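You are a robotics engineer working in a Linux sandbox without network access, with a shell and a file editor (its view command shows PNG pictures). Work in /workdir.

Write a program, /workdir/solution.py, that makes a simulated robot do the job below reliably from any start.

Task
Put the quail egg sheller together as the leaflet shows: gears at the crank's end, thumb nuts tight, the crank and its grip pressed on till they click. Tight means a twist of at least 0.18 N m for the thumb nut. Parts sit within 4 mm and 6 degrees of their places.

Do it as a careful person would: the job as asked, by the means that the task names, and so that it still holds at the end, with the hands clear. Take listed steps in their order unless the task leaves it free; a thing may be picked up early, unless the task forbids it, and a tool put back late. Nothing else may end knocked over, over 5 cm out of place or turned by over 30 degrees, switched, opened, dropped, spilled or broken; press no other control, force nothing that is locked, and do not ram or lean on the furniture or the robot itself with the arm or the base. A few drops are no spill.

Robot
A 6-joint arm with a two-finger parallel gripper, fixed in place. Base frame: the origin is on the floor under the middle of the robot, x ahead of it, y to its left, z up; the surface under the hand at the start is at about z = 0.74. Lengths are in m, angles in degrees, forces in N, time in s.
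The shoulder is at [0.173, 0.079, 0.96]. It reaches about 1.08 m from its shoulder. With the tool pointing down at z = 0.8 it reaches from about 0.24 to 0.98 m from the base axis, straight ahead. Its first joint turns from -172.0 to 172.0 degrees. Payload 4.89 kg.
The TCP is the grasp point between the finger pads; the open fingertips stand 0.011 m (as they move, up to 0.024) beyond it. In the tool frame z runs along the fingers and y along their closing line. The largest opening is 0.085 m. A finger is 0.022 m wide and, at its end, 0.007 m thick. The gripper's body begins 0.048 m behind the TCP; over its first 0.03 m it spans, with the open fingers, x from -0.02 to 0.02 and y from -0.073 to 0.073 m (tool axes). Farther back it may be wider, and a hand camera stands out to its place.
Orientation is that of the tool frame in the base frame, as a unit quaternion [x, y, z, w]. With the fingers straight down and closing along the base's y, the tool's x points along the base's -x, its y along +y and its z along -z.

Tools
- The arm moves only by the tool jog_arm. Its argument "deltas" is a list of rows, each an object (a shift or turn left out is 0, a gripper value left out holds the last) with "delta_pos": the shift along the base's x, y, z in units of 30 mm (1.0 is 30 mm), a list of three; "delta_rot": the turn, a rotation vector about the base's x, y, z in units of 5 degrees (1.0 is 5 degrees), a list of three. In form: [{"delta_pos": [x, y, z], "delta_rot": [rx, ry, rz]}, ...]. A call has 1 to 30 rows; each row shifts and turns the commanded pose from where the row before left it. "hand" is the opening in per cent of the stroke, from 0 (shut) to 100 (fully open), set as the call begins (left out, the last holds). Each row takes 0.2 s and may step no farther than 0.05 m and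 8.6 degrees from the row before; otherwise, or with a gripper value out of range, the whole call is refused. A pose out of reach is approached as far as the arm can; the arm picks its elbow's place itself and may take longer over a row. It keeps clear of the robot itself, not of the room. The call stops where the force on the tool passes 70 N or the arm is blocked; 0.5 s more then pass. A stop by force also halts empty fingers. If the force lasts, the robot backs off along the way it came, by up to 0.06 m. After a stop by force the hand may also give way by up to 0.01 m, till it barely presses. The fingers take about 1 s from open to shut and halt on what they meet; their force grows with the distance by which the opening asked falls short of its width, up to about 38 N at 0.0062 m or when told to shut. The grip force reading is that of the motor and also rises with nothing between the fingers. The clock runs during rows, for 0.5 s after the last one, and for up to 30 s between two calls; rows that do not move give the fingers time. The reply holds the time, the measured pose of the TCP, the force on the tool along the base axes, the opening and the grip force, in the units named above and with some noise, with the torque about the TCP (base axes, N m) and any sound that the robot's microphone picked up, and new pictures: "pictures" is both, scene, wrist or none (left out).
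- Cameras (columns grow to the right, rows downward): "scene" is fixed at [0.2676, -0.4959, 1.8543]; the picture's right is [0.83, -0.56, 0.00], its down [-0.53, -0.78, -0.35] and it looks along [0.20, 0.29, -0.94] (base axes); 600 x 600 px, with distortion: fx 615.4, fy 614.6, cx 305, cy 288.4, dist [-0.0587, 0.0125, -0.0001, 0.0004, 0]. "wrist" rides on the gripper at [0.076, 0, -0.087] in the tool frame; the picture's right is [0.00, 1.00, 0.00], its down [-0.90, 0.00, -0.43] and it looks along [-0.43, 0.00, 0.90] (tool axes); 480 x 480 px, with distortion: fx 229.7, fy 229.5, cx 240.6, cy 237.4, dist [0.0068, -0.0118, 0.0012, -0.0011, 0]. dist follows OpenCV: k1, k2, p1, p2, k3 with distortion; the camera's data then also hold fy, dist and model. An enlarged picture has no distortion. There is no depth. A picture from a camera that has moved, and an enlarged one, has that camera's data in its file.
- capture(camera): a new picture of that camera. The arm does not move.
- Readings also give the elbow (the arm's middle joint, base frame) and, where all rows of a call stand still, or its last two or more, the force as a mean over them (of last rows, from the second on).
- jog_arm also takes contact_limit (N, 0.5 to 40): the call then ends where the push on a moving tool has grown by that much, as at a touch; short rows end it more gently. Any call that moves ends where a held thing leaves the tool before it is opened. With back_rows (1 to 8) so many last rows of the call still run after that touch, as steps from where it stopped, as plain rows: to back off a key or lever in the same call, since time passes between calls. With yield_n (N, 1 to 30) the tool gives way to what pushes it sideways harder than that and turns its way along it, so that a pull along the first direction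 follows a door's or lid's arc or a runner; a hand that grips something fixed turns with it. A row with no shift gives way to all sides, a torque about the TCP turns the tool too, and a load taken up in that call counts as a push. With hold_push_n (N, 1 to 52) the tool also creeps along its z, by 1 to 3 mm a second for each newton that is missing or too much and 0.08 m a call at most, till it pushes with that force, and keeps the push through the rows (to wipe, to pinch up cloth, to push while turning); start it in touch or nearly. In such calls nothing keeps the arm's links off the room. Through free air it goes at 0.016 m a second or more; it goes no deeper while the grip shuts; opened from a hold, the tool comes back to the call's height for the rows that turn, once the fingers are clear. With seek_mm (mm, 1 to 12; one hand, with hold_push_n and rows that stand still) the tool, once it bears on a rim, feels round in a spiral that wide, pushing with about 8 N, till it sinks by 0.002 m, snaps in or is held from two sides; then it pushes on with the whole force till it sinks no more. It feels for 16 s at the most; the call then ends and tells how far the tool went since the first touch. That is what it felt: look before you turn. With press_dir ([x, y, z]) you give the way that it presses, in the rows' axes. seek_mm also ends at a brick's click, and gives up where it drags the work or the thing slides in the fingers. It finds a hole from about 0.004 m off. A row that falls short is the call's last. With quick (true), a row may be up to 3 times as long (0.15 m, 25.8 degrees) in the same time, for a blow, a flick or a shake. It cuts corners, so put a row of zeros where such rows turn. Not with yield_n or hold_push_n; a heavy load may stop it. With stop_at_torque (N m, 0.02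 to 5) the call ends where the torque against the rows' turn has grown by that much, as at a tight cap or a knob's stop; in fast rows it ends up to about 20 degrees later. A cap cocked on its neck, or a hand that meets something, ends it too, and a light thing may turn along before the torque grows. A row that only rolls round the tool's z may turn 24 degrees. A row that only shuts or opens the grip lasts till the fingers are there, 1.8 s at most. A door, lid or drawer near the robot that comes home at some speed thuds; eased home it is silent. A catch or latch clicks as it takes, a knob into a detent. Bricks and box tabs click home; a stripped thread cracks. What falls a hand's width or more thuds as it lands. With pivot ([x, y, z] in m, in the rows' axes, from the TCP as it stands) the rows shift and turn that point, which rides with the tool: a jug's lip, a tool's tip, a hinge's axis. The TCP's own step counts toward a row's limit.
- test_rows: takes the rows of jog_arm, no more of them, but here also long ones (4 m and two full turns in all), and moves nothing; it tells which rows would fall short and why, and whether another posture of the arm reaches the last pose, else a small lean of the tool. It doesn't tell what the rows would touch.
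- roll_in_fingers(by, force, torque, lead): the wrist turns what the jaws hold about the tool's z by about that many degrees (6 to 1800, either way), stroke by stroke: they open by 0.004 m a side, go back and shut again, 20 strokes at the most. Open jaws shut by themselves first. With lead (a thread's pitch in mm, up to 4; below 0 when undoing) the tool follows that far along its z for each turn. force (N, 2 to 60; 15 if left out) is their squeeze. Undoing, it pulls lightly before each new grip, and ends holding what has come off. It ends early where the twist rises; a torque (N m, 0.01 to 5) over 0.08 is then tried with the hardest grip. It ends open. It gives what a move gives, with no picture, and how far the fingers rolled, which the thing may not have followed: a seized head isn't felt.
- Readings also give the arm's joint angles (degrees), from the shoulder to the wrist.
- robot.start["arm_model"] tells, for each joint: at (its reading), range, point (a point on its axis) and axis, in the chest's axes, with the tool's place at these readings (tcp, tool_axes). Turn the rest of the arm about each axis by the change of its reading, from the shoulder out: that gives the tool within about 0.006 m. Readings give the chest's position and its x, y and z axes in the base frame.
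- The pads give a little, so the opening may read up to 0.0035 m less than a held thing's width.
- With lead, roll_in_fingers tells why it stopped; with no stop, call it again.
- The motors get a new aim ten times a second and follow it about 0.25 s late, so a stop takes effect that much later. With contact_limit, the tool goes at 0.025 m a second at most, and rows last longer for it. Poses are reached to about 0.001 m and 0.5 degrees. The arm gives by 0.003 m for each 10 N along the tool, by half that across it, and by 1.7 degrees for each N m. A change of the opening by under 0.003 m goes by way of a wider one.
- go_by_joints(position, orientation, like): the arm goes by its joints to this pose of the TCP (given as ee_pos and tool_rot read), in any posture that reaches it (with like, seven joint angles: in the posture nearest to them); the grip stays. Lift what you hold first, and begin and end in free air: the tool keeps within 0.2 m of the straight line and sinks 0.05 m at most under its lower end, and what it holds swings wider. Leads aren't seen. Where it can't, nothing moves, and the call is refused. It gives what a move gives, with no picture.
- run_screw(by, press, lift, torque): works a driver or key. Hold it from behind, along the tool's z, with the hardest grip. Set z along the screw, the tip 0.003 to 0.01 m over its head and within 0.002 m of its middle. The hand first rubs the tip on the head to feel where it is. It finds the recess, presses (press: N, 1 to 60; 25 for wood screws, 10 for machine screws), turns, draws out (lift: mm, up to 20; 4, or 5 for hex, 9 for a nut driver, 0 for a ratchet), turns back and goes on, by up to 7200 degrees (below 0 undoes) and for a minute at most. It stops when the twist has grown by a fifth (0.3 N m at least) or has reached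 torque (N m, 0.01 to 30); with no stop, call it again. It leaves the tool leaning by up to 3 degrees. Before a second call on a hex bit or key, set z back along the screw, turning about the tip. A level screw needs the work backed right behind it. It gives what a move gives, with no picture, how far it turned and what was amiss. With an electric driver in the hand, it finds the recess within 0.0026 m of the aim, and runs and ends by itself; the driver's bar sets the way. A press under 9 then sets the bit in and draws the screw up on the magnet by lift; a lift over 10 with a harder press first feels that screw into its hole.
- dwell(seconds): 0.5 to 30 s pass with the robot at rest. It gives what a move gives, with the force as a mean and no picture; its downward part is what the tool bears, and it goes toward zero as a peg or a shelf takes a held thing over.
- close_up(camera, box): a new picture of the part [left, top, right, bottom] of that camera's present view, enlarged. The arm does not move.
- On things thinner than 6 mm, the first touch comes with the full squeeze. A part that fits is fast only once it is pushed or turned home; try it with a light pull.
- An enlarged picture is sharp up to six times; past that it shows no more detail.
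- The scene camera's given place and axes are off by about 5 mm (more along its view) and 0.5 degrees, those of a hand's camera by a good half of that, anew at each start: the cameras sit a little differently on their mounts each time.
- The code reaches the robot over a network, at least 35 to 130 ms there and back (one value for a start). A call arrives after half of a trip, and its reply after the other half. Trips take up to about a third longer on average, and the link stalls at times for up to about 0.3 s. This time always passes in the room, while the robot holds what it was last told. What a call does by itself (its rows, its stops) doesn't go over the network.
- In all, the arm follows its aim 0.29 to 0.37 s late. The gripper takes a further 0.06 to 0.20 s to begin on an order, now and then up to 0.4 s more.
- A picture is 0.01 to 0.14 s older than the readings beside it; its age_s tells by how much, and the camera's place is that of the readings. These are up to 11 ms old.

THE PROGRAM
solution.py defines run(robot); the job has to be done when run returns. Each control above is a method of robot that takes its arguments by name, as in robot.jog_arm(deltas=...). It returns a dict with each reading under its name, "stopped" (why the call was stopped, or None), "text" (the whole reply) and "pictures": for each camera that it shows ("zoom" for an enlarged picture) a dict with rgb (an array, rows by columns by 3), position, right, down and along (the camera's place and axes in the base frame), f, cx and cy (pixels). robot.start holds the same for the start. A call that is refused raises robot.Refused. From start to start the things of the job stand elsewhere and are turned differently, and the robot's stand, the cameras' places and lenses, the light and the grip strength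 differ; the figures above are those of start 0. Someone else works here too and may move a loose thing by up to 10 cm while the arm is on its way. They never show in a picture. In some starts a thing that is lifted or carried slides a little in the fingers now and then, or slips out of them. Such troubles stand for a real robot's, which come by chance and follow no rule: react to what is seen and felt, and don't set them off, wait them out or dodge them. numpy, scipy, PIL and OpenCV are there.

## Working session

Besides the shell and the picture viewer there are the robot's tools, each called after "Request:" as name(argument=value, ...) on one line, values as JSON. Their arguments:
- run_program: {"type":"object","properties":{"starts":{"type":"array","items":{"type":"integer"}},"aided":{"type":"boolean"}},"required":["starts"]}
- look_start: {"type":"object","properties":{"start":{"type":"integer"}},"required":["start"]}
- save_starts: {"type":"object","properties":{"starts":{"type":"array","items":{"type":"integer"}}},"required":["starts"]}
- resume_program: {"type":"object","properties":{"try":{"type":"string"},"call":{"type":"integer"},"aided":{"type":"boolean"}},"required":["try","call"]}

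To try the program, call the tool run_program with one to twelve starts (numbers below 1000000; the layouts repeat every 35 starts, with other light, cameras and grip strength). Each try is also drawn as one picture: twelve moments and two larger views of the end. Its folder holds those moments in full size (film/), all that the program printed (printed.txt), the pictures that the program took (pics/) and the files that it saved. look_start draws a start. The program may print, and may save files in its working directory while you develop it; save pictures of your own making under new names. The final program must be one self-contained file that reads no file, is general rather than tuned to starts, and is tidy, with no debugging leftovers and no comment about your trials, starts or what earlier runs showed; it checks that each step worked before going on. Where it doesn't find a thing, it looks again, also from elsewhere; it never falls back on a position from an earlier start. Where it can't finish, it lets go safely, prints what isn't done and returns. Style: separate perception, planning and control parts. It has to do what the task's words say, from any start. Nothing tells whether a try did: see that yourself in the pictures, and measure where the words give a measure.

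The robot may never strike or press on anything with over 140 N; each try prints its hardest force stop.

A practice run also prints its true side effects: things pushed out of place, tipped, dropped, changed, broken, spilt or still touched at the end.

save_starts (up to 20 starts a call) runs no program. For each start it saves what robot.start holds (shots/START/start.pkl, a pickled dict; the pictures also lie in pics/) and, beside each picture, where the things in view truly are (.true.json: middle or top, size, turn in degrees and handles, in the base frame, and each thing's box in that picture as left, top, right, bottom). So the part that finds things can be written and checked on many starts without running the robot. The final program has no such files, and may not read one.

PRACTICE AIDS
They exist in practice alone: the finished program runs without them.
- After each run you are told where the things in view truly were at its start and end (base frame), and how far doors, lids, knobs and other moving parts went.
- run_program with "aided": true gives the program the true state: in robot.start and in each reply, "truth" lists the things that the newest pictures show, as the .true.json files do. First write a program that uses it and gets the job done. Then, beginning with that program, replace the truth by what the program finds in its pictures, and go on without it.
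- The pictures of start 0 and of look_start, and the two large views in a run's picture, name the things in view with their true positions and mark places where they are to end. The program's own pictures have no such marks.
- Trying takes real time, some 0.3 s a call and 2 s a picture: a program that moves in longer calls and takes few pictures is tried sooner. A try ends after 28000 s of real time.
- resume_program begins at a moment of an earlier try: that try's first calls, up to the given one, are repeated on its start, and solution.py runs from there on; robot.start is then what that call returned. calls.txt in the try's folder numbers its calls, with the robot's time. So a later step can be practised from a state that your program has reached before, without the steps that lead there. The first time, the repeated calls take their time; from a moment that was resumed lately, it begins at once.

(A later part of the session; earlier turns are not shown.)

```bash
cd /workdir; python3 - <<'E'
import json,pickle,collections
for s in range(35):
    d=pickle.load(open(f'/workdir/shots/{s}/start.pkl','rb'))
    w=d['pictures']['wrist']
    print(s,d['chest position'],d['chest axes'][0],d['joint angles'],d['tool_rot'],w['cx'],w['cy'],w['fy'],w['dist'][:2], d['arm_model']['point'][0])
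E
```

```text
0 [0.0001, -0.0001, 0.9599] [1.0, 0.0004, 0.0] [-55.0, 6.0, 0.0, 92.6, 98.6, 90.0, -55.0] [0.0, 1.0, 0.0, 0.0] 240.6 237.4 229.5 [ 0.0068 -0.0118] [0.06, 0.0, 0.0]
1 [-0.0002, 0.0001, 0.9599] [1.0, 0.0, 0.0] [8.2, 0.5, 0.0, 101.7, 102.2, 90.0, 8.2] [0.0, 1.0, 0.0, 0.0] 240.6 237.4 229.5 [ 0.0068 -0.0118] [0.06, 0.0, 0.0]
2 [-0.0002, -0.0001, 0.9599] [1.0, 0.0004, 0.0] [-55.7, -10.2, 0.0, 108.7, 98.5, 90.0, -55.8] [-0.001, 1.0, 0.0, 0.0] 240.6 237.4 229.5 [ 0.0068 -0.0118] [0.06, 0.0, 0.0]
3 [-0.0001, 0.0, 0.9599] [1.0, 0.0004, 0.0] [-36.1, -13.9, 0.0, 120.1, 106.2, 90.0, -36.1] [0.0, 1.0, 0.0, 0.0] 240.6 237.4 229.5 [ 0.0068 -0.0118] [0.06, 0.0, 0.0]
4 [0.0, -0.0, 0.9601] [1.0, 0.0, 0.0] [8.2, -11.6, 0.0, 111.4, 99.8, 90.0, 8.2] [0.0, 1.0, 0.0, 0.0] 240.6 237.4 229.5 [ 0.0068 -0.0118] [0.06, 0.0, 0.0]
5 [0.0001, 0.0002, 0.9601] [1.0, 0.0004, 0.0] [-10.8, 8.0, 0.0, 97.0, 105.0, 90.0, -10.9] [0.0, 1.0, 0.0, 0.0] 240.6 237.4 229.5 [ 0.0068 -0.0118] [0.06, 0.0, 0.0]
6 [0.0, 0.0001, 0.9599] [1.0, 0.0, 0.0] [-12.8, 1.4, 0.0, 107.0, 108.4, 90.0, -12.8] [0.0, 1.0, 0.0, 0.0] 240.6 237.4 229.5 [ 0.0068 -0.0118] [0.06, 0.0, 0.0]
7 [0.0, 0.0, 0.9601] [1.0, 0.0, 0.0] [-76.0, -15.3, 0.0, 110.2, 94.8, 90.0, -76.0] [0.0, 1.0, 0.0, 0.0] 240.6 237.4 229.5 [ 0.0068 -0.0118] [0.06, 0.0, 0.0]
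8 [-0.0001, -0.0001, 0.96] [1.0, 0.0, 0.0] [6.3, 7.3, 0.0, 96.7, 104.0, 90.0, 6.3] [0.0, 1.0, 0.0, 0.0] 240.6 237.4 229.5 [ 0.0068 -0.0118] [0.06, 0.0, 0.0]
9 [-0.0001, 0.0001, 0.96] [1.0, 0.0, 0.0] [2.9, -0.9, 0.0, 99.0, 98.1, 90.0, 2.9] [0.0, 1.0, 0.0, 0.0] 240.6 237.4 229.5 [ 0.0068 -0.0118] [0.06, 0.0, 0.0]
10 [-0.0003, -0.0001, 0.9599] [1.0, 0.0004, 0.0] [-40.8, 2.9, 0.0, 101.5, 104.4, 90.0, -40.8] [-0.001, 1.0, -0.001, 0.0] 240.6 237.4 229.5 [ 0.0068 -0.0118] [0.06, 0.0, 0.0]
11 [-0.0, -0.0001, 0.9601] [1.0, 0.0004, 0.0] [-24.9, -2.3, 0.0, 114.0, 111.7, 90.0, -25.0] [0.0, 1.0, 0.0, 0.0] 240.6 237.4 229.5 [ 0.0068 -0.0118] [0.06, 0.0, 0.0]
12 [0.0001, -0.0, 0.96] [1.0, 0.0004, 0.0] [-29.5, 2.1, 0.0, 106.4, 108.5, 90.0, -29.5] [0.0, 1.0, 0.0, 0.0] 240.6 237.4 229.5 [ 0.0068 -0.0118] [0.06, 0.0, 0.0]
13 [-0.0001, 0.0001, 0.9599] [1.0, 0.0, 0.0] [-87.5, 4.7, 0.0, 93.6, 98.3, 90.0, -87.5] [0.0, 1.0, 0.0, 0.0] 240.6 237.4 229.5 [ 0.0068 -0.0118] [0.06, 0.0, 0.0]
14 [0.0, -0.0, 0.9601] [1.0, 0.0004, 0.0] [-0.3, 0.8, 0.0, 104.5, 105.3, 90.0, -0.3] [-0.001, 1.0, 0.0, 0.0] 240.6 237.4 229.5 [ 0.0068 -0.0118] [0.06, 0.0, 0.0]
15 [-0.0, 0.0001, 0.9601] [1.0, 0.0004, 0.0] [-62.3, 3.3, 0.0, 106.2, 109.5, 90.0, -62.3] [-0.001, 1.0, 0.0, 0.0] 240.6 237.4 229.5 [ 0.0068 -0.0118] [0.06, 0.0, 0.0]
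16 [-0.0001, -0.0002, 0.96] [1.0, 0.0004, 0.0] [-74.1, 6.4, 0.0, 97.4, 103.8, 90.0, -74.1] [0.0, 1.0, 0.0, 0.0] 240.6 237.4 229.5 [ 0.0068 -0.0118] [0.06, 0.0, 0.0]
17 [-0.0001, 0.0002, 0.9601] [1.0, 0.0004, 0.0] [-69.8, -2.9, 0.0, 106.4, 103.6, 90.1, -69.9] [-0.001, 1.0, -0.001, 0.0] 240.6 237.4 229.5 [ 0.0068 -0.0118] [0.06, 0.0, 0.0]
18 [-0.0, -0.0001, 0.96] [1.0, 0.0004, 0.0] [-25.3, -1.9, 0.0, 109.3, 107.4, 90.0, -25.4] [0.0, 1.0, 0.0, 0.0] 240.6 237.4 229.5 [ 0.0068 -0.0118] [0.06, 0.0, 0.0]
19 [0.0001, -0.0001, 0.9599] [1.0, 0.0, 0.0] [14.4, -1.0, 0.0, 110.5, 109.5, 90.0, 14.4] [0.0, 1.0, 0.0, 0.0] 240.6 237.4 229.5 [ 0.0068 -0.0118] [0.06, 0.0, 0.0]
20 [-0.0002, 0.0001, 0.9598] [1.0, 0.0004, 0.0] [-63.3, -3.4, 0.0, 109.2, 105.8, 90.0, -63.4] [-0.001, 1.0, 0.0, 0.0] 240.6 237.4 229.5 [ 0.0068 -0.0118] [0.06, 0.0, 0.0]
21 [-0.0002, 0.0001, 0.9601] [1.0, 0.0, 0.0] [-78.0, -7.7, 0.0, 119.5, 111.8, 90.0, -78.0] [0.0, 1.0, 0.0, 0.0] 240.6 237.4 229.5 [ 0.0068 -0.0118] [0.06, 0.0, 0.0]
22 [-0.0001, 0.0002, 0.96] [1.0, 0.0004, 0.0] [-30.5, 7.9, 0.0, 88.0, 95.9, 90.0, -30.5] [0.0, 1.0, 0.0, 0.0] 240.6 237.4 229.5 [ 0.0068 -0.0118] [0.06, 0.0, 0.0]
23 [-0.0001, -0.0, 0.9601] [1.0, 0.0, 0.0] [-16.1, 0.3, 0.0, 103.8, 104.1, 90.0, -16.1] [0.0, 1.0, 0.0, 0.0] 240.6 237.4 229.5 [ 0.0068 -0.0118] [0.06, 0.0, 0.0]
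24 [0.0001, -0.0001, 0.9601] [1.0, 0.0, 0.0] [-18.6, -0.1, 0.0, 100.7, 100.6, 90.0, -18.6] [0.0, 1.0, 0.0, 0.0] 240.6 237.4 229.5 [ 0.0068 -0.0118] [0.06, 0.0, 0.0]
25 [-0.0001, -0.0002, 0.9601] [1.0, 0.0, 0.0] [-48.9, 4.7, 0.0, 97.0, 101.8, 90.0, -48.9] [0.0, 1.0, 0.0, 0.0] 240.6 237.4 229.5 [ 0.0068 -0.0118] [0.06, 0.0, 0.0]
26 [-0.0, -0.0, 0.96] [1.0, 0.0, 0.0] [-14.0, 1.5, 0.0, 107.3, 108.7, 90.0, -14.0] [0.0, 1.0, 0.0, 0.0] 240.6 237.4 229.5 [ 0.0068 -0.0118] [0.06, 0.0, 0.0]
27 [0.0001, 0.0, 0.9601] [1.0, 0.0004, 0.0] [-32.3, -17.8, 0.0, 120.9, 103.1, 90.0, -32.3] [0.0, 1.0, 0.0, 0.0] 240.6 237.4 229.5 [ 0.0068 -0.0118] [0.06, 0.0, 0.0]
28 [0.0003, 0.0, 0.9601] [1.0, 0.0, 0.0] [-53.0, 5.5, 0.0, 106.3, 111.7, 90.0, -53.0] [0.0, 1.0, 0.0, 0.0] 240.6 237.4 229.5 [ 0.0068 -0.0118] [0.06, 0.0, 0.0]
29 [-0.0, 0.0, 0.9599] [1.0, 0.0, 0.0] [-49.5, 2.3, 0.0, 103.2, 105.6, 90.0, -49.5] [0.0, 1.0, 0.0, 0.0] 240.6 237.4 229.5 [ 0.0068 -0.0118] [0.06, 0.0, 0.0]
30 [-0.0, 0.0002, 0.9599] [1.0, 0.0004, 0.0] [-32.3, 0.7, 0.0, 106.5, 107.2, 90.0, -32.3] [0.0, 1.0, 0.0, 0.0] 240.6 237.4 229.5 [ 0.0068 -0.0118] [0.06, 0.0, 0.0]
31 [0.0002, -0.0, 0.9601] [1.0, 0.0004, 0.0] [-86.6, -13.5, 0.0, 112.8, 99.4, 90.0, -86.6] [0.0, 1.0, 0.0, 0.0] 240.6 237.4 229.5 [ 0.0068 -0.0118] [0.06, 0.0, 0.0]
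32 [-0.0001, 0.0, 0.9601] [1.0, 0.0, 0.0] [-49.4, -8.2, 0.0, 115.9, 107.7, 90.0, -49.4] [0.0, 1.0, 0.0, 0.0] 240.6 237.4 229.5 [ 0.0068 -0.0118] [0.06, 0.0, 0.0]
33 [0.0001, 0.0001, 0.96] [1.0, 0.0004, 0.0] [-70.4, 5.2, 0.0, 105.6, 110.8, 90.0, -70.4] [0.0, 1.0, 0.0, 0.0] 240.6 237.4 229.5 [ 0.0068 -0.0118] [0.06, 0.0, 0.0]
34 [-0.0001, 0.0001, 0.9599] [1.0, 0.0, 0.0] [-49.2, 6.7, 0.0, 98.9, 105.6, 90.0, -49.2] [0.0, 1.0, 0.0, 0.0] 240.6 237.4 229.5 [ 0.0068 -0.0118] [0.06, 0.0, 0.0]
```

```bash
cd /workdir; mkdir -p dev; cat > dev/base0.py <<'E'
import numpy as np, cv2, pickle, time, os
from scipy.spatial.transform import Rotation as Rot
def down(yaw=0.0, pitch=0.0):
    return Rot.from_euler('z',yaw,degrees=True)*Rot.from_euler('y',pitch,degrees=True)*Rot.from_quat([0,1,0,0])
class Arm:
    def __init__(s,robot):
        s.r=robot; s.last=robot.start
        s.p=np.array(s.last['ee_pos']); s.R=Rot.from_quat(s.last['tool_rot']); s.n=0
    def go(s,p=None,R=None,step=0.045,rstep=8.0,**kw):
        p=s.p if p is None else np.array(p,float); R=s.R if R is None else R
        rv=(R*s.R.inv()).as_rotvec(degrees=True); d=p-s.p
        n=max(1,int(np.ceil(max(np.linalg.norm(d)/step,np.linalg.norm(rv)/rstep))))
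        rows=[{'delta_pos':list(d/n/0.03),'delta_rot':list(rv/n/5)}]*n
        for i in range(0,n,30):
            s.last=s.r.jog_arm(deltas=rows[i:i+30],**kw)
        s.p,s.R=p,R
        if s.last['stopped']:
            print('STOP',s.last['text']); s.p=np.array(s.last['ee_pos']); s.R=Rot.from_quat(s.last['tool_rot'])
        return s.last
    def save(s,rep,name):
        pickle.dump(rep,open(name+'.pkl','wb'))
E
cat dev/base0.py > solution.py; cat >> solution.py <<'E'
def run(robot):
    print(os.getcwd(), os.cpu_count(), [a for a in dir(robot) if a[0]!='_'])
    a=Arm(robot)
    print(robot.start['truth'])
    a.go([0.62,-0.13,1.12],down(0,-25))
    print(a.last['text'])
    r=robot.capture(camera='wrist'); a.save(r,'leaf'); print(r['text'],r.keys())
    for i,(x,y) in enumerate([(80,40),(240,40),(80,160),(240,160)]):
        r=robot.close_up(camera='wrist',box=[x,y,x+160,y+160]); a.save(r,f'leaf{i}')
    print(r['text'],{k:(v if k!='rgb' else v.shape) for k,v in r['pictures']['zoom'].items()})
E
```

```text
(no output)
```

Request:
run_program(starts=[1], aided=true)

```text
start 1: the program ran to its end; ended at 3 s after 6 calls; force stops 0; side effects: none; picture: runs/003_start1/film.png
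truly, at the start (base frame, m): sheller frame middle [0.628, -0.133, 0.797], turned -93.0 degrees; rubber roller middle [0.441, -0.101, 0.751], turned -76.0 degrees; rubber roller middle [0.527, 0.181, 0.771], turned -90.0 degrees; feed spiral middle [0.581, 0.181, 0.771], turned -90.0 degrees; shell pan middle [0.644, 0.18, 0.759], turned -90.0 degrees; side pane middle [0.697, 0.179, 0.79], turned -90.0 degrees; side pane middle [0.729, 0.179, 0.79], turned -90.0 degrees; red sheller cover middle [0.685, -0.425, 0.762], turned -90.0 degrees; white hopper middle [0.583, -0.463, 0.771], turned 20.0 degrees; hopper stopper middle [0.489, -0.61, 0.753], turned -164.0 degrees; blue egg catcher middle [0.453, -0.444, 0.769], turned -13.0 degrees; worm shaft middle [0.6, -0.523, 0.81], turned -90.0 degrees; thumb nut middle [0.5, -0.354, 0.758], turned 121.0 degrees; thumb nut middle [0.417, -0.387, 0.748], turned 21.0 degrees; crank middle [0.518, -0.442, 0.762], turned -90.0 degrees; red crank grip middle [0.413, -0.53, 0.753], turned -90.0 degrees
truly, at the end (base frame, m): sheller frame middle [0.628, -0.133, 0.797], turned -93.0 degrees; rubber roller middle [0.441, -0.101, 0.751], turned -76.0 degrees; rubber roller middle [0.527, 0.181, 0.771], turned -90.0 degrees; feed spiral middle [0.581, 0.181, 0.771], turned -90.0 degrees; shell pan middle [0.644, 0.18, 0.759], turned -90.0 degrees; side pane middle [0.697, 0.179, 0.79], turned -90.0 degrees; side pane middle [0.729, 0.179, 0.79], turned -90.0 degrees; red sheller cover middle [0.685, -0.425, 0.762], turned -90.0 degrees; white hopper middle [0.583, -0.463, 0.771], turned 20.0 degrees; hopper stopper middle [0.489, -0.61, 0.753], turned -164.0 degrees; blue egg catcher middle [0.453, -0.444, 0.769],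 turned -13.0 degrees; worm shaft middle [0.6, -0.523, 0.81], turned -90.0 degrees; thumb nut middle [0.5, -0.354, 0.758], turned 121.0 degrees; thumb nut middle [0.417, -0.387, 0.748], turned 21.0 degrees; crank middle [0.518, -0.442, 0.762], turned -90.0 degrees; red crank grip middle [0.413, -0.53, 0.753], turned -90.0 degrees
0.644, 0.18, 0.759], 'size': [0.164, 0.058, 0.018], 'yaw': -90.0, 'tilt': 0, 'foot_top_z': [0.75, 0.768]}, {'name': 'side pane', 'centre': [0.697, 0.179, 0.79], 'size': [0.166, 0.003, 0.08], 'yaw': -90.0, 'tilt': 0, 'foot_top_z': [0.75, 0.83]}, {'name': 'side pane', 'centre': [0.729, 0.179, 0.79], 'size': [0.166, 0.003, 0.08], 'yaw': -90.0, 'tilt': 0, 'foot_top_z': [0.75, 0.83]}, {'name': 'red sheller cover', 'centre': [0.685, -0.425, 0.762], 'size': [0.223, 0.103, 0.025], 'yaw': -90.0, 'tilt': 0, 'foot_top_z': [0.75, 0.775]}, {'name': 'white hopper', 'centre': [0.583, -0.463, 0.771], 'size': [0.054, 0.054, 0.042], 'yaw': 20.0, 'tilt': 0, 'foot_top_z': [0.75, 0.792]}, {'name': 'hopper stopper', 'centre': [0.489, -0.61, 0.753], 'size': [0.054, 0.054, 0.026], 'yaw': -164.0, 'tilt': 0, 'foot_top_z': [0.74, 0.766]}, {'name': 'blue egg catcher', 'centre': [0.453, -0.444, 0.769], 'size': [0.054, 0.055, 0.038], 'yaw': -13.0, 'tilt': 0, 'foot_top_z': [0.75, 0.788]}, {'name': 'worm shaft', 'centre': [0.6, -0.523, 0.81], 'size': [0.014, 0.014, 0.12], 'yaw': -90.0, 'tilt': 0, 'foot_top_z': [0.75, 0.87]}, {'name': 'thumb nut', 'centre': [0.5, -0.354, 0.758], 'size': [0.028, 0.027, 0.017], 'yaw': 121.0, 'tilt': 0, 'foot_top_z': [0.75, 0.767]}, {'name': 'thumb nut', 'centre': [0.417, -0.387, 0.748], 'size': [0.028, 0.027, 0.017], 'yaw': 21.0, 'tilt': 180, 'foot_top_z': [0.74, 0.757]}, {'name': 'crank', 'centre': [0.518, -0.442, 0.762], 'size': [0.055, 0.021,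 0.025], 'yaw': -90.0, 'tilt': 0, 'foot_top_z': [0.75, 0.775]}, {'name': 'red crank grip', 'centre': [0.413, -0.53, 0.753], 'size': [0.018, 0.018, 0.027], 'yaw': -90.0, 'tilt': 0, 'foot_top_z': [0.74, 0.767]}]
clock: 2.5
ee_pos: [0.6218, -0.1291, 1.1206]
tool_rot: [0.0, 0.977, 0.002, 0.215]
contact_force: [0.2, -0.5, 0.8]
torque: [-0.01, 0.0, -0.01]
finger_gap: 0.0852
gripper_force: 0.0
joint angles: [-32.0, -2.4, 0.0, 104.3, 123.3, 77.0, -29.6]
elbow: [0.0496, 0.013, 1.3854]
joints allow a turn about the tool's z of: [200.0, -140.0]
chest position: [-0.0002, 0.0001, 0.9599]
chest axes: [[1.0, -0.0001, 0.0], [0.0001, 1.0, 0.0], [0.0, 0.0, 1.0]]
taken dict_keys(['stopped', 'text', 'taken', 'truth', 'pictures'])
2.99 times; it has an f, cx and cy of its own {'position': array([ 0.516 , -0.1295,  1.1676]), 'right': array([1.5e-03, 1.0e+00, 7.0e-04]), 'down': array([ 0.6356, -0.0015,  0.7721]), 'along': array([ 7.721e-01, -7.000e-04, -6.356e-01]), 'f': 686.6, 'cx': 1.7, 'cy': 232.9, 'age_s': 0.103, 'rgb': (480, 480, 3)}
```

Request:
look_start(start=1)

```text
clock: 0.0
ee_pos: [0.5229, 0.202, 1.0599]
tool_rot: [0.0, 1.0, 0.0, 0.0]
contact_force: [0.9, 0.1, 0.6]
torque: [-0.02, -0.02, 0.01]
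finger_gap: 0.0852
gripper_force: 0.1
joint angles: [8.2, 0.5, 0.0, 101.7, 102.2, 90.0, 8.2]
elbow: [0.0627, 0.0058, 1.3849]
chest position: [-0.0002, 0.0001, 0.9599]
chest axes: [[1.0, 0.0, 0.0], [0.0, 1.0, 0.0], [0.0, 0.0, 1.0]]
pictures: runs/004_start1/pics/000_scene.png, runs/004_start1/pics/000_wrist.png
```

```bash
cd /workdir; ls -R runs | head -60; head -c 600 runs/003_start1/printed.txt; cat runs/003_start1/calls.txt
```

```text
runs:
003_start1
004_start1

runs/003_start1:
calls.txt
film
film.png
leaf.pkl
leaf0.pkl
leaf1.pkl
leaf2.pkl
leaf3.pkl
pics
printed.txt
solution.py

runs/003_start1/film:
00_0s.png
01_0s.png
02_0s.png
03_0s.png
04_0s.png
05_0s.png
06_3s.png
07_3s.png
08_3s.png
09_3s.png
10_3s.png
11_3s.png

runs/003_start1/pics:
000_scene.json
000_scene.png
000_wrist.json
000_wrist.png
002_wrist.json
002_wrist.png
003_zoom.json
003_zoom.png
004_zoom.json
004_zoom.png
005_zoom.json
005_zoom.png
006_zoom.json
006_zoom.png

runs/004_start1:
pics

runs/004_start1/pics:
000_scene.json
000_scene.png
000_wrist.json
000_wrist.png
/workdir/runs/003_start1 2 ['Refused', 'start']
[{'name': 'sheller frame', 'centre': [0.628, -0.133, 0.797], 'size': [0.29, 0.124, 0.115], 'yaw': -93.0, 'tilt': 0, 'foot_top_z': [0.74, 0.855]}, {'name': 'rubber roller', 'centre': [0.441, -0.101, 0.751], 'size': [0.208, 0.022, 0.022], 'yaw': -76.0, 'tilt': 0, 'foot_top_z': [0.74, 0.762]}, {'name': 'rubber roller', 'centre': [0.527, 0.181, 0.771], 'size': [0.208, 0.022, 0.022], 'yaw': -90.0, 'tilt': 0, 'foot_top_z': [0.76, 0.782]}, {'name': 'feed spiral', 'centre': [0.581, 0.181, 0.771], 'size': [0.208, 0.033, 0.033], 'yaw': -90.0, 'tilt': 0, 'f1 2.5 s jog_arm
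2 2.5 s capture
3 2.6 s close_up
4 2.8 s close_up
5 3.0 s close_up
6 3.1 s close_up
```

View /workdir/runs/003_start1/film.png

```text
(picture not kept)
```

```bash
cd /workdir; cat >> dev/base0.py <<'E'
CAMP=np.array([0.076,0,-0.087]); CAMA=np.array([-0.429,0,0.9033])
def proj(c,P):
    d=np.atleast_2d(P)-c['position']; z=d@c['along']
    return np.c_[c['f']*(d@c['right'])/z+c['cx'],c['f']*(d@c['down'])/z+c['cy']]
def view(a,target,dist,yaw,pitch):
    R=down(yaw,pitch)
    cam=np.array(target)-R.apply(CAMA)*dist
    return cam-R.apply(CAMP),R
def wcam(p,R):
    return dict(position=p+R.apply(CAMP),right=R.apply([0,1,0]),down=R.apply([-0.9033,0,-0.429]),along=R.apply(CAMA),f=229.7,cx=240.6,cy=237.4)
def zoom(a,target,size,name):
    c=wcam(a.p,a.R); u,v=proj(c,np.array(target))[0]
    h=max(40,229.7*size/2/((np.array(target)-c['position'])@c['along']))
    u=np.clip(u,h,480-h); v=np.clip(v,h,480-h)
    r=a.r.close_up(camera='wrist',box=[int(u-h),int(v-h),int(u-h)+int(2*h),int(v-h)+int(2*h)])
    r['pose']=(a.last['ee_pos'],a.last['tool_rot']); r['cmd']=(a.p,a.R.as_quat())
    a.save(r,name); return r
E
cat dev/base0.py > solution.py; cat >> solution.py <<'E'
def run(robot):
    a=Arm(robot)
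    a.go([0.62,-0.13,1.12],down(0,-25))
    for i in range(3):
        for j in range(2):
            r=robot.close_up(camera='wrist',box=[140+i*75,155+j*75,220+i*75,235+j*75]); a.save(r,f'leaf{i}{j}')
    T=[0.628,-0.133,0.78]
    for k,(yaw,pitch) in enumerate([(0,25),(0,-20),(90,-20),(-90,-20),(-45,-20),(45,-20)]):
        p,R=view(a,T,0.33,yaw,pitch); 
        a.go(p,R); a.go()
        print(a.last['text'])
        zoom(a,T,0.32,f'fr{k}')
        zoom(a,[0.623,-0.235,0.79],0.14,f'fr{k}a')
        zoom(a,[0.632,-0.05,0.79],0.14,f'fr{k}b')
E
```

```text
(no output)
```

Request:
run_program(starts=[1], aided=true)

```text
start 1: the program ran to its end; ended at 28 s after 37 calls; force stops 0; side effects: none; picture: runs/005_start1/film.png
truly, at the start (base frame, m): sheller frame middle [0.628, -0.133, 0.797], turned -93.0 degrees; rubber roller middle [0.441, -0.101, 0.751], turned -76.0 degrees; rubber roller middle [0.527, 0.181, 0.771], turned -90.0 degrees; feed spiral middle [0.581, 0.181, 0.771], turned -90.0 degrees; shell pan middle [0.644, 0.18, 0.759], turned -90.0 degrees; side pane middle [0.697, 0.179, 0.79], turned -90.0 degrees; side pane middle [0.729, 0.179, 0.79], turned -90.0 degrees; red sheller cover middle [0.685, -0.425, 0.762], turned -90.0 degrees; white hopper middle [0.583, -0.463, 0.771], turned 20.0 degrees; hopper stopper middle [0.489, -0.61, 0.753], turned -164.0 degrees; blue egg catcher middle [0.453, -0.444, 0.769], turned -13.0 degrees; worm shaft middle [0.6, -0.523, 0.81], turned -90.0 degrees; thumb nut middle [0.5, -0.354, 0.758], turned 121.0 degrees; thumb nut middle [0.417, -0.387, 0.748], turned 21.0 degrees; crank middle [0.518, -0.442, 0.762], turned -90.0 degrees; red crank grip middle [0.413,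 -0.53, 0.753], turned -90.0 degrees
truly, at the end (base frame, m): sheller frame middle [0.628, -0.133, 0.797], turned -93.0 degrees; rubber roller middle [0.441, -0.101, 0.751], turned -76.0 degrees; rubber roller middle [0.527, 0.181, 0.771], turned -90.0 degrees; feed spiral middle [0.581, 0.181, 0.771], turned -90.0 degrees; shell pan middle [0.644, 0.18, 0.759], turned -90.0 degrees; side pane middle [0.697, 0.179, 0.79], turned -90.0 degrees; side pane middle [0.729, 0.179, 0.79], turned -90.0 degrees; red sheller cover middle [0.685, -0.425, 0.762], turned -90.0 degrees; white hopper middle [0.583, -0.463, 0.771], turned 20.0 degrees; hopper stopper middle [0.489, -0.61, 0.753], turned -164.0 degrees; blue egg catcher middle [0.453, -0.444, 0.769], turned -13.0 degrees; worm shaft middle [0.6, -0.523, 0.81], turned -90.0 degrees; thumb nut middle [0.5, -0.354, 0.758], turned 121.0 degrees; thumb nut middle [0.417, -0.387, 0.748], turned 21.0 degrees; crank middle [0.518, -0.442, 0.762], turned -90.0 degrees; red crank grip middle [0.413, -0.53, 0.753], turned -90.0 degrees
n about the tool's z of: [190.0, -150.0]
chest position: [-0.0002, 0.0001, 0.9599]
chest axes: [[1.0, 0.0, 0.0], [0.0, 1.0, 0.0], [0.0, 0.0, 1.0]]
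clock: 9.6
ee_pos: [0.4936, -0.132, 0.9567]
tool_rot: [0.0, 0.985, -0.002, 0.174]
contact_force: [-0.1, -0.1, -0.4]
mean force: [-0.1, 0.3, 0.18]
torque: [-0.03, 0.01, -0.02]
finger_gap: 0.0852
gripper_force: 0.1
joint angles: [-41.5, -9.5, 0.0, 133.9, 139.8, 77.0, -39.7]
elbow: [0.0119, 0.0522, 1.3804]
joints allow a turn about the tool's z of: [210.0, -130.0]
chest position: [-0.0002, 0.0001, 0.9599]
chest axes: [[1.0, 0.0, 0.0], [0.0, 1.0, 0.0], [0.0, 0.0, 1.0]]
clock: 13.9
ee_pos: [0.6276, -0.2658, 0.9561]
tool_rot: [-0.697, 0.697, 0.121, 0.122]
contact_force: [0.4, 0.2, -1.1]
mean force: [-0.07, 0.01, 0.1]
torque: [-0.01, 0.03, 0.01]
finger_gap: 0.0852
gripper_force: 0.0
joint angles: [-43.1, 26.0, 0.0, 84.0, 96.3, 75.6, -134.8]
elbow: [0.201, -0.1224, 1.3419]
joints allow a turn about the tool's z of: [310.0, -40.0]
chest position: [-0.0002, 0.0001, 0.9599]
chest axes: [[1.0, 0.0, 0.0], [0.0, 1.0, 0.0], [0.0, 0.0, 1.0]]
clock: 20.4
ee_pos: [0.6281, -0.0006, 0.9563]
tool_rot: [0.695, 0.697, -0.124, 0.124]
contact_force: [0.5, 0.3, 0.5]
mean force: [0.17, -0.1, 0.01]
torque: [0.01, -0.02, -0.01]
finger_gap: 0.0852
gripper_force: 0.1
joint angles: [-5.2, 15.7, 0.0, 103.2, 120.8, 110.1, 84.3]
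elbow: [0.1768, -0.0008, 1.3705]
joints allow a turn about the tool's z of: [90.0, -260.0]
chest position: [-0.0002, 0.0001, 0.9599]
chest axes: [[1.0, 0.0, 0.0], [0.0, 1.0, 0.0], [0.0, 0.0, 1.0]]
clock: 23.6
ee_pos: [0.5334, -0.0371, 0.9539]
tool_rot: [0.379, 0.909, -0.066, 0.162]
contact_force: [0.2, 0.9, 0.3]
mean force: [-0.19, -0.1, 0.08]
torque: [-0.02, 0.05, 0.01]
finger_gap: 0.0852
gripper_force: 0.0
joint angles: [-15.9, -2.3, 0.0, 128.9, 144.4, 99.6, 27.9]
elbow: [0.0468, 0.0112, 1.383]
joints allow a turn about the tool's z of: [140.0, -200.0]
chest position: [-0.0002, 0.0001, 0.9599]
chest axes: [[1.0, 0.0, 0.0], [0.0, 1.0, 0.0], [0.0, 0.0, 1.0]]
clock: 27.9
ee_pos: [0.5332, -0.2282, 0.9559]
tool_rot: [-0.376, 0.91, 0.065, 0.162]
contact_force: [1.1, -0.1, -0.9]
mean force: [-0.02, 0.25, 0.28]
torque: [-0.02, 0.01, 0.02]
finger_gap: 0.0852
gripper_force: 0.0
joint angles: [-50.1, 6.2, 0.0, 113.8, 118.3, 70.0, -95.4]
elbow: [0.0937, -0.0306, 1.3852]
joints allow a turn about the tool's z of: [270.0, -80.0]
chest position: [-0.0002, 0.0001, 0.9599]
chest axes: [[1.0, 0.0, 0.0], [0.0, 1.0, 0.0], [0.0, 0.0, 1.0]]
```

```bash
cd /workdir; cat > dev/mz.py <<'E'
import sys,pickle,cv2,numpy as np
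# usage: mz.py dir cols scale names...
d=sys.argv[1]; cols=int(sys.argv[2]); sc=float(sys.argv[3]); ims=[]
for n in sys.argv[4:]:
    r=pickle.load(open(f'{d}/{n}.pkl','rb')); p=list(r['pictures'].values())[0]
    im=np.ascontiguousarray(p['rgb'][::-1,::-1,::-1]); im=cv2.resize(im,(int(480*sc),)*2,interpolation=cv2.INTER_CUBIC)
    cv2.putText(im,n,(5,20),0,0.6,(0,255,0),2); ims.append(im)
while len(ims)%cols: ims.append(ims[0]*0)
cv2.imwrite('/workdir/tmp/m.png',np.vstack([np.hstack(ims[i:i+cols]) for i in range(0,len(ims),cols)]))
E
python3 dev/mz.py runs/005_start1 3 1.35 leaf21 leaf11 leaf01 leaf20 leaf10 leaf00; cp tmp/m.png tmp/leaf.png;  python3 dev/mz.py runs/005_start1 3 1.3 fr{0,1,2,3,4,5}; cp tmp/m.png tmp/m1.png;  python3 dev/mz.py runs/005_start1 4 1 fr{0,1,2,3,4,5}a fr{0,1,2,3,4,5}b
```

```text
(no output)
```

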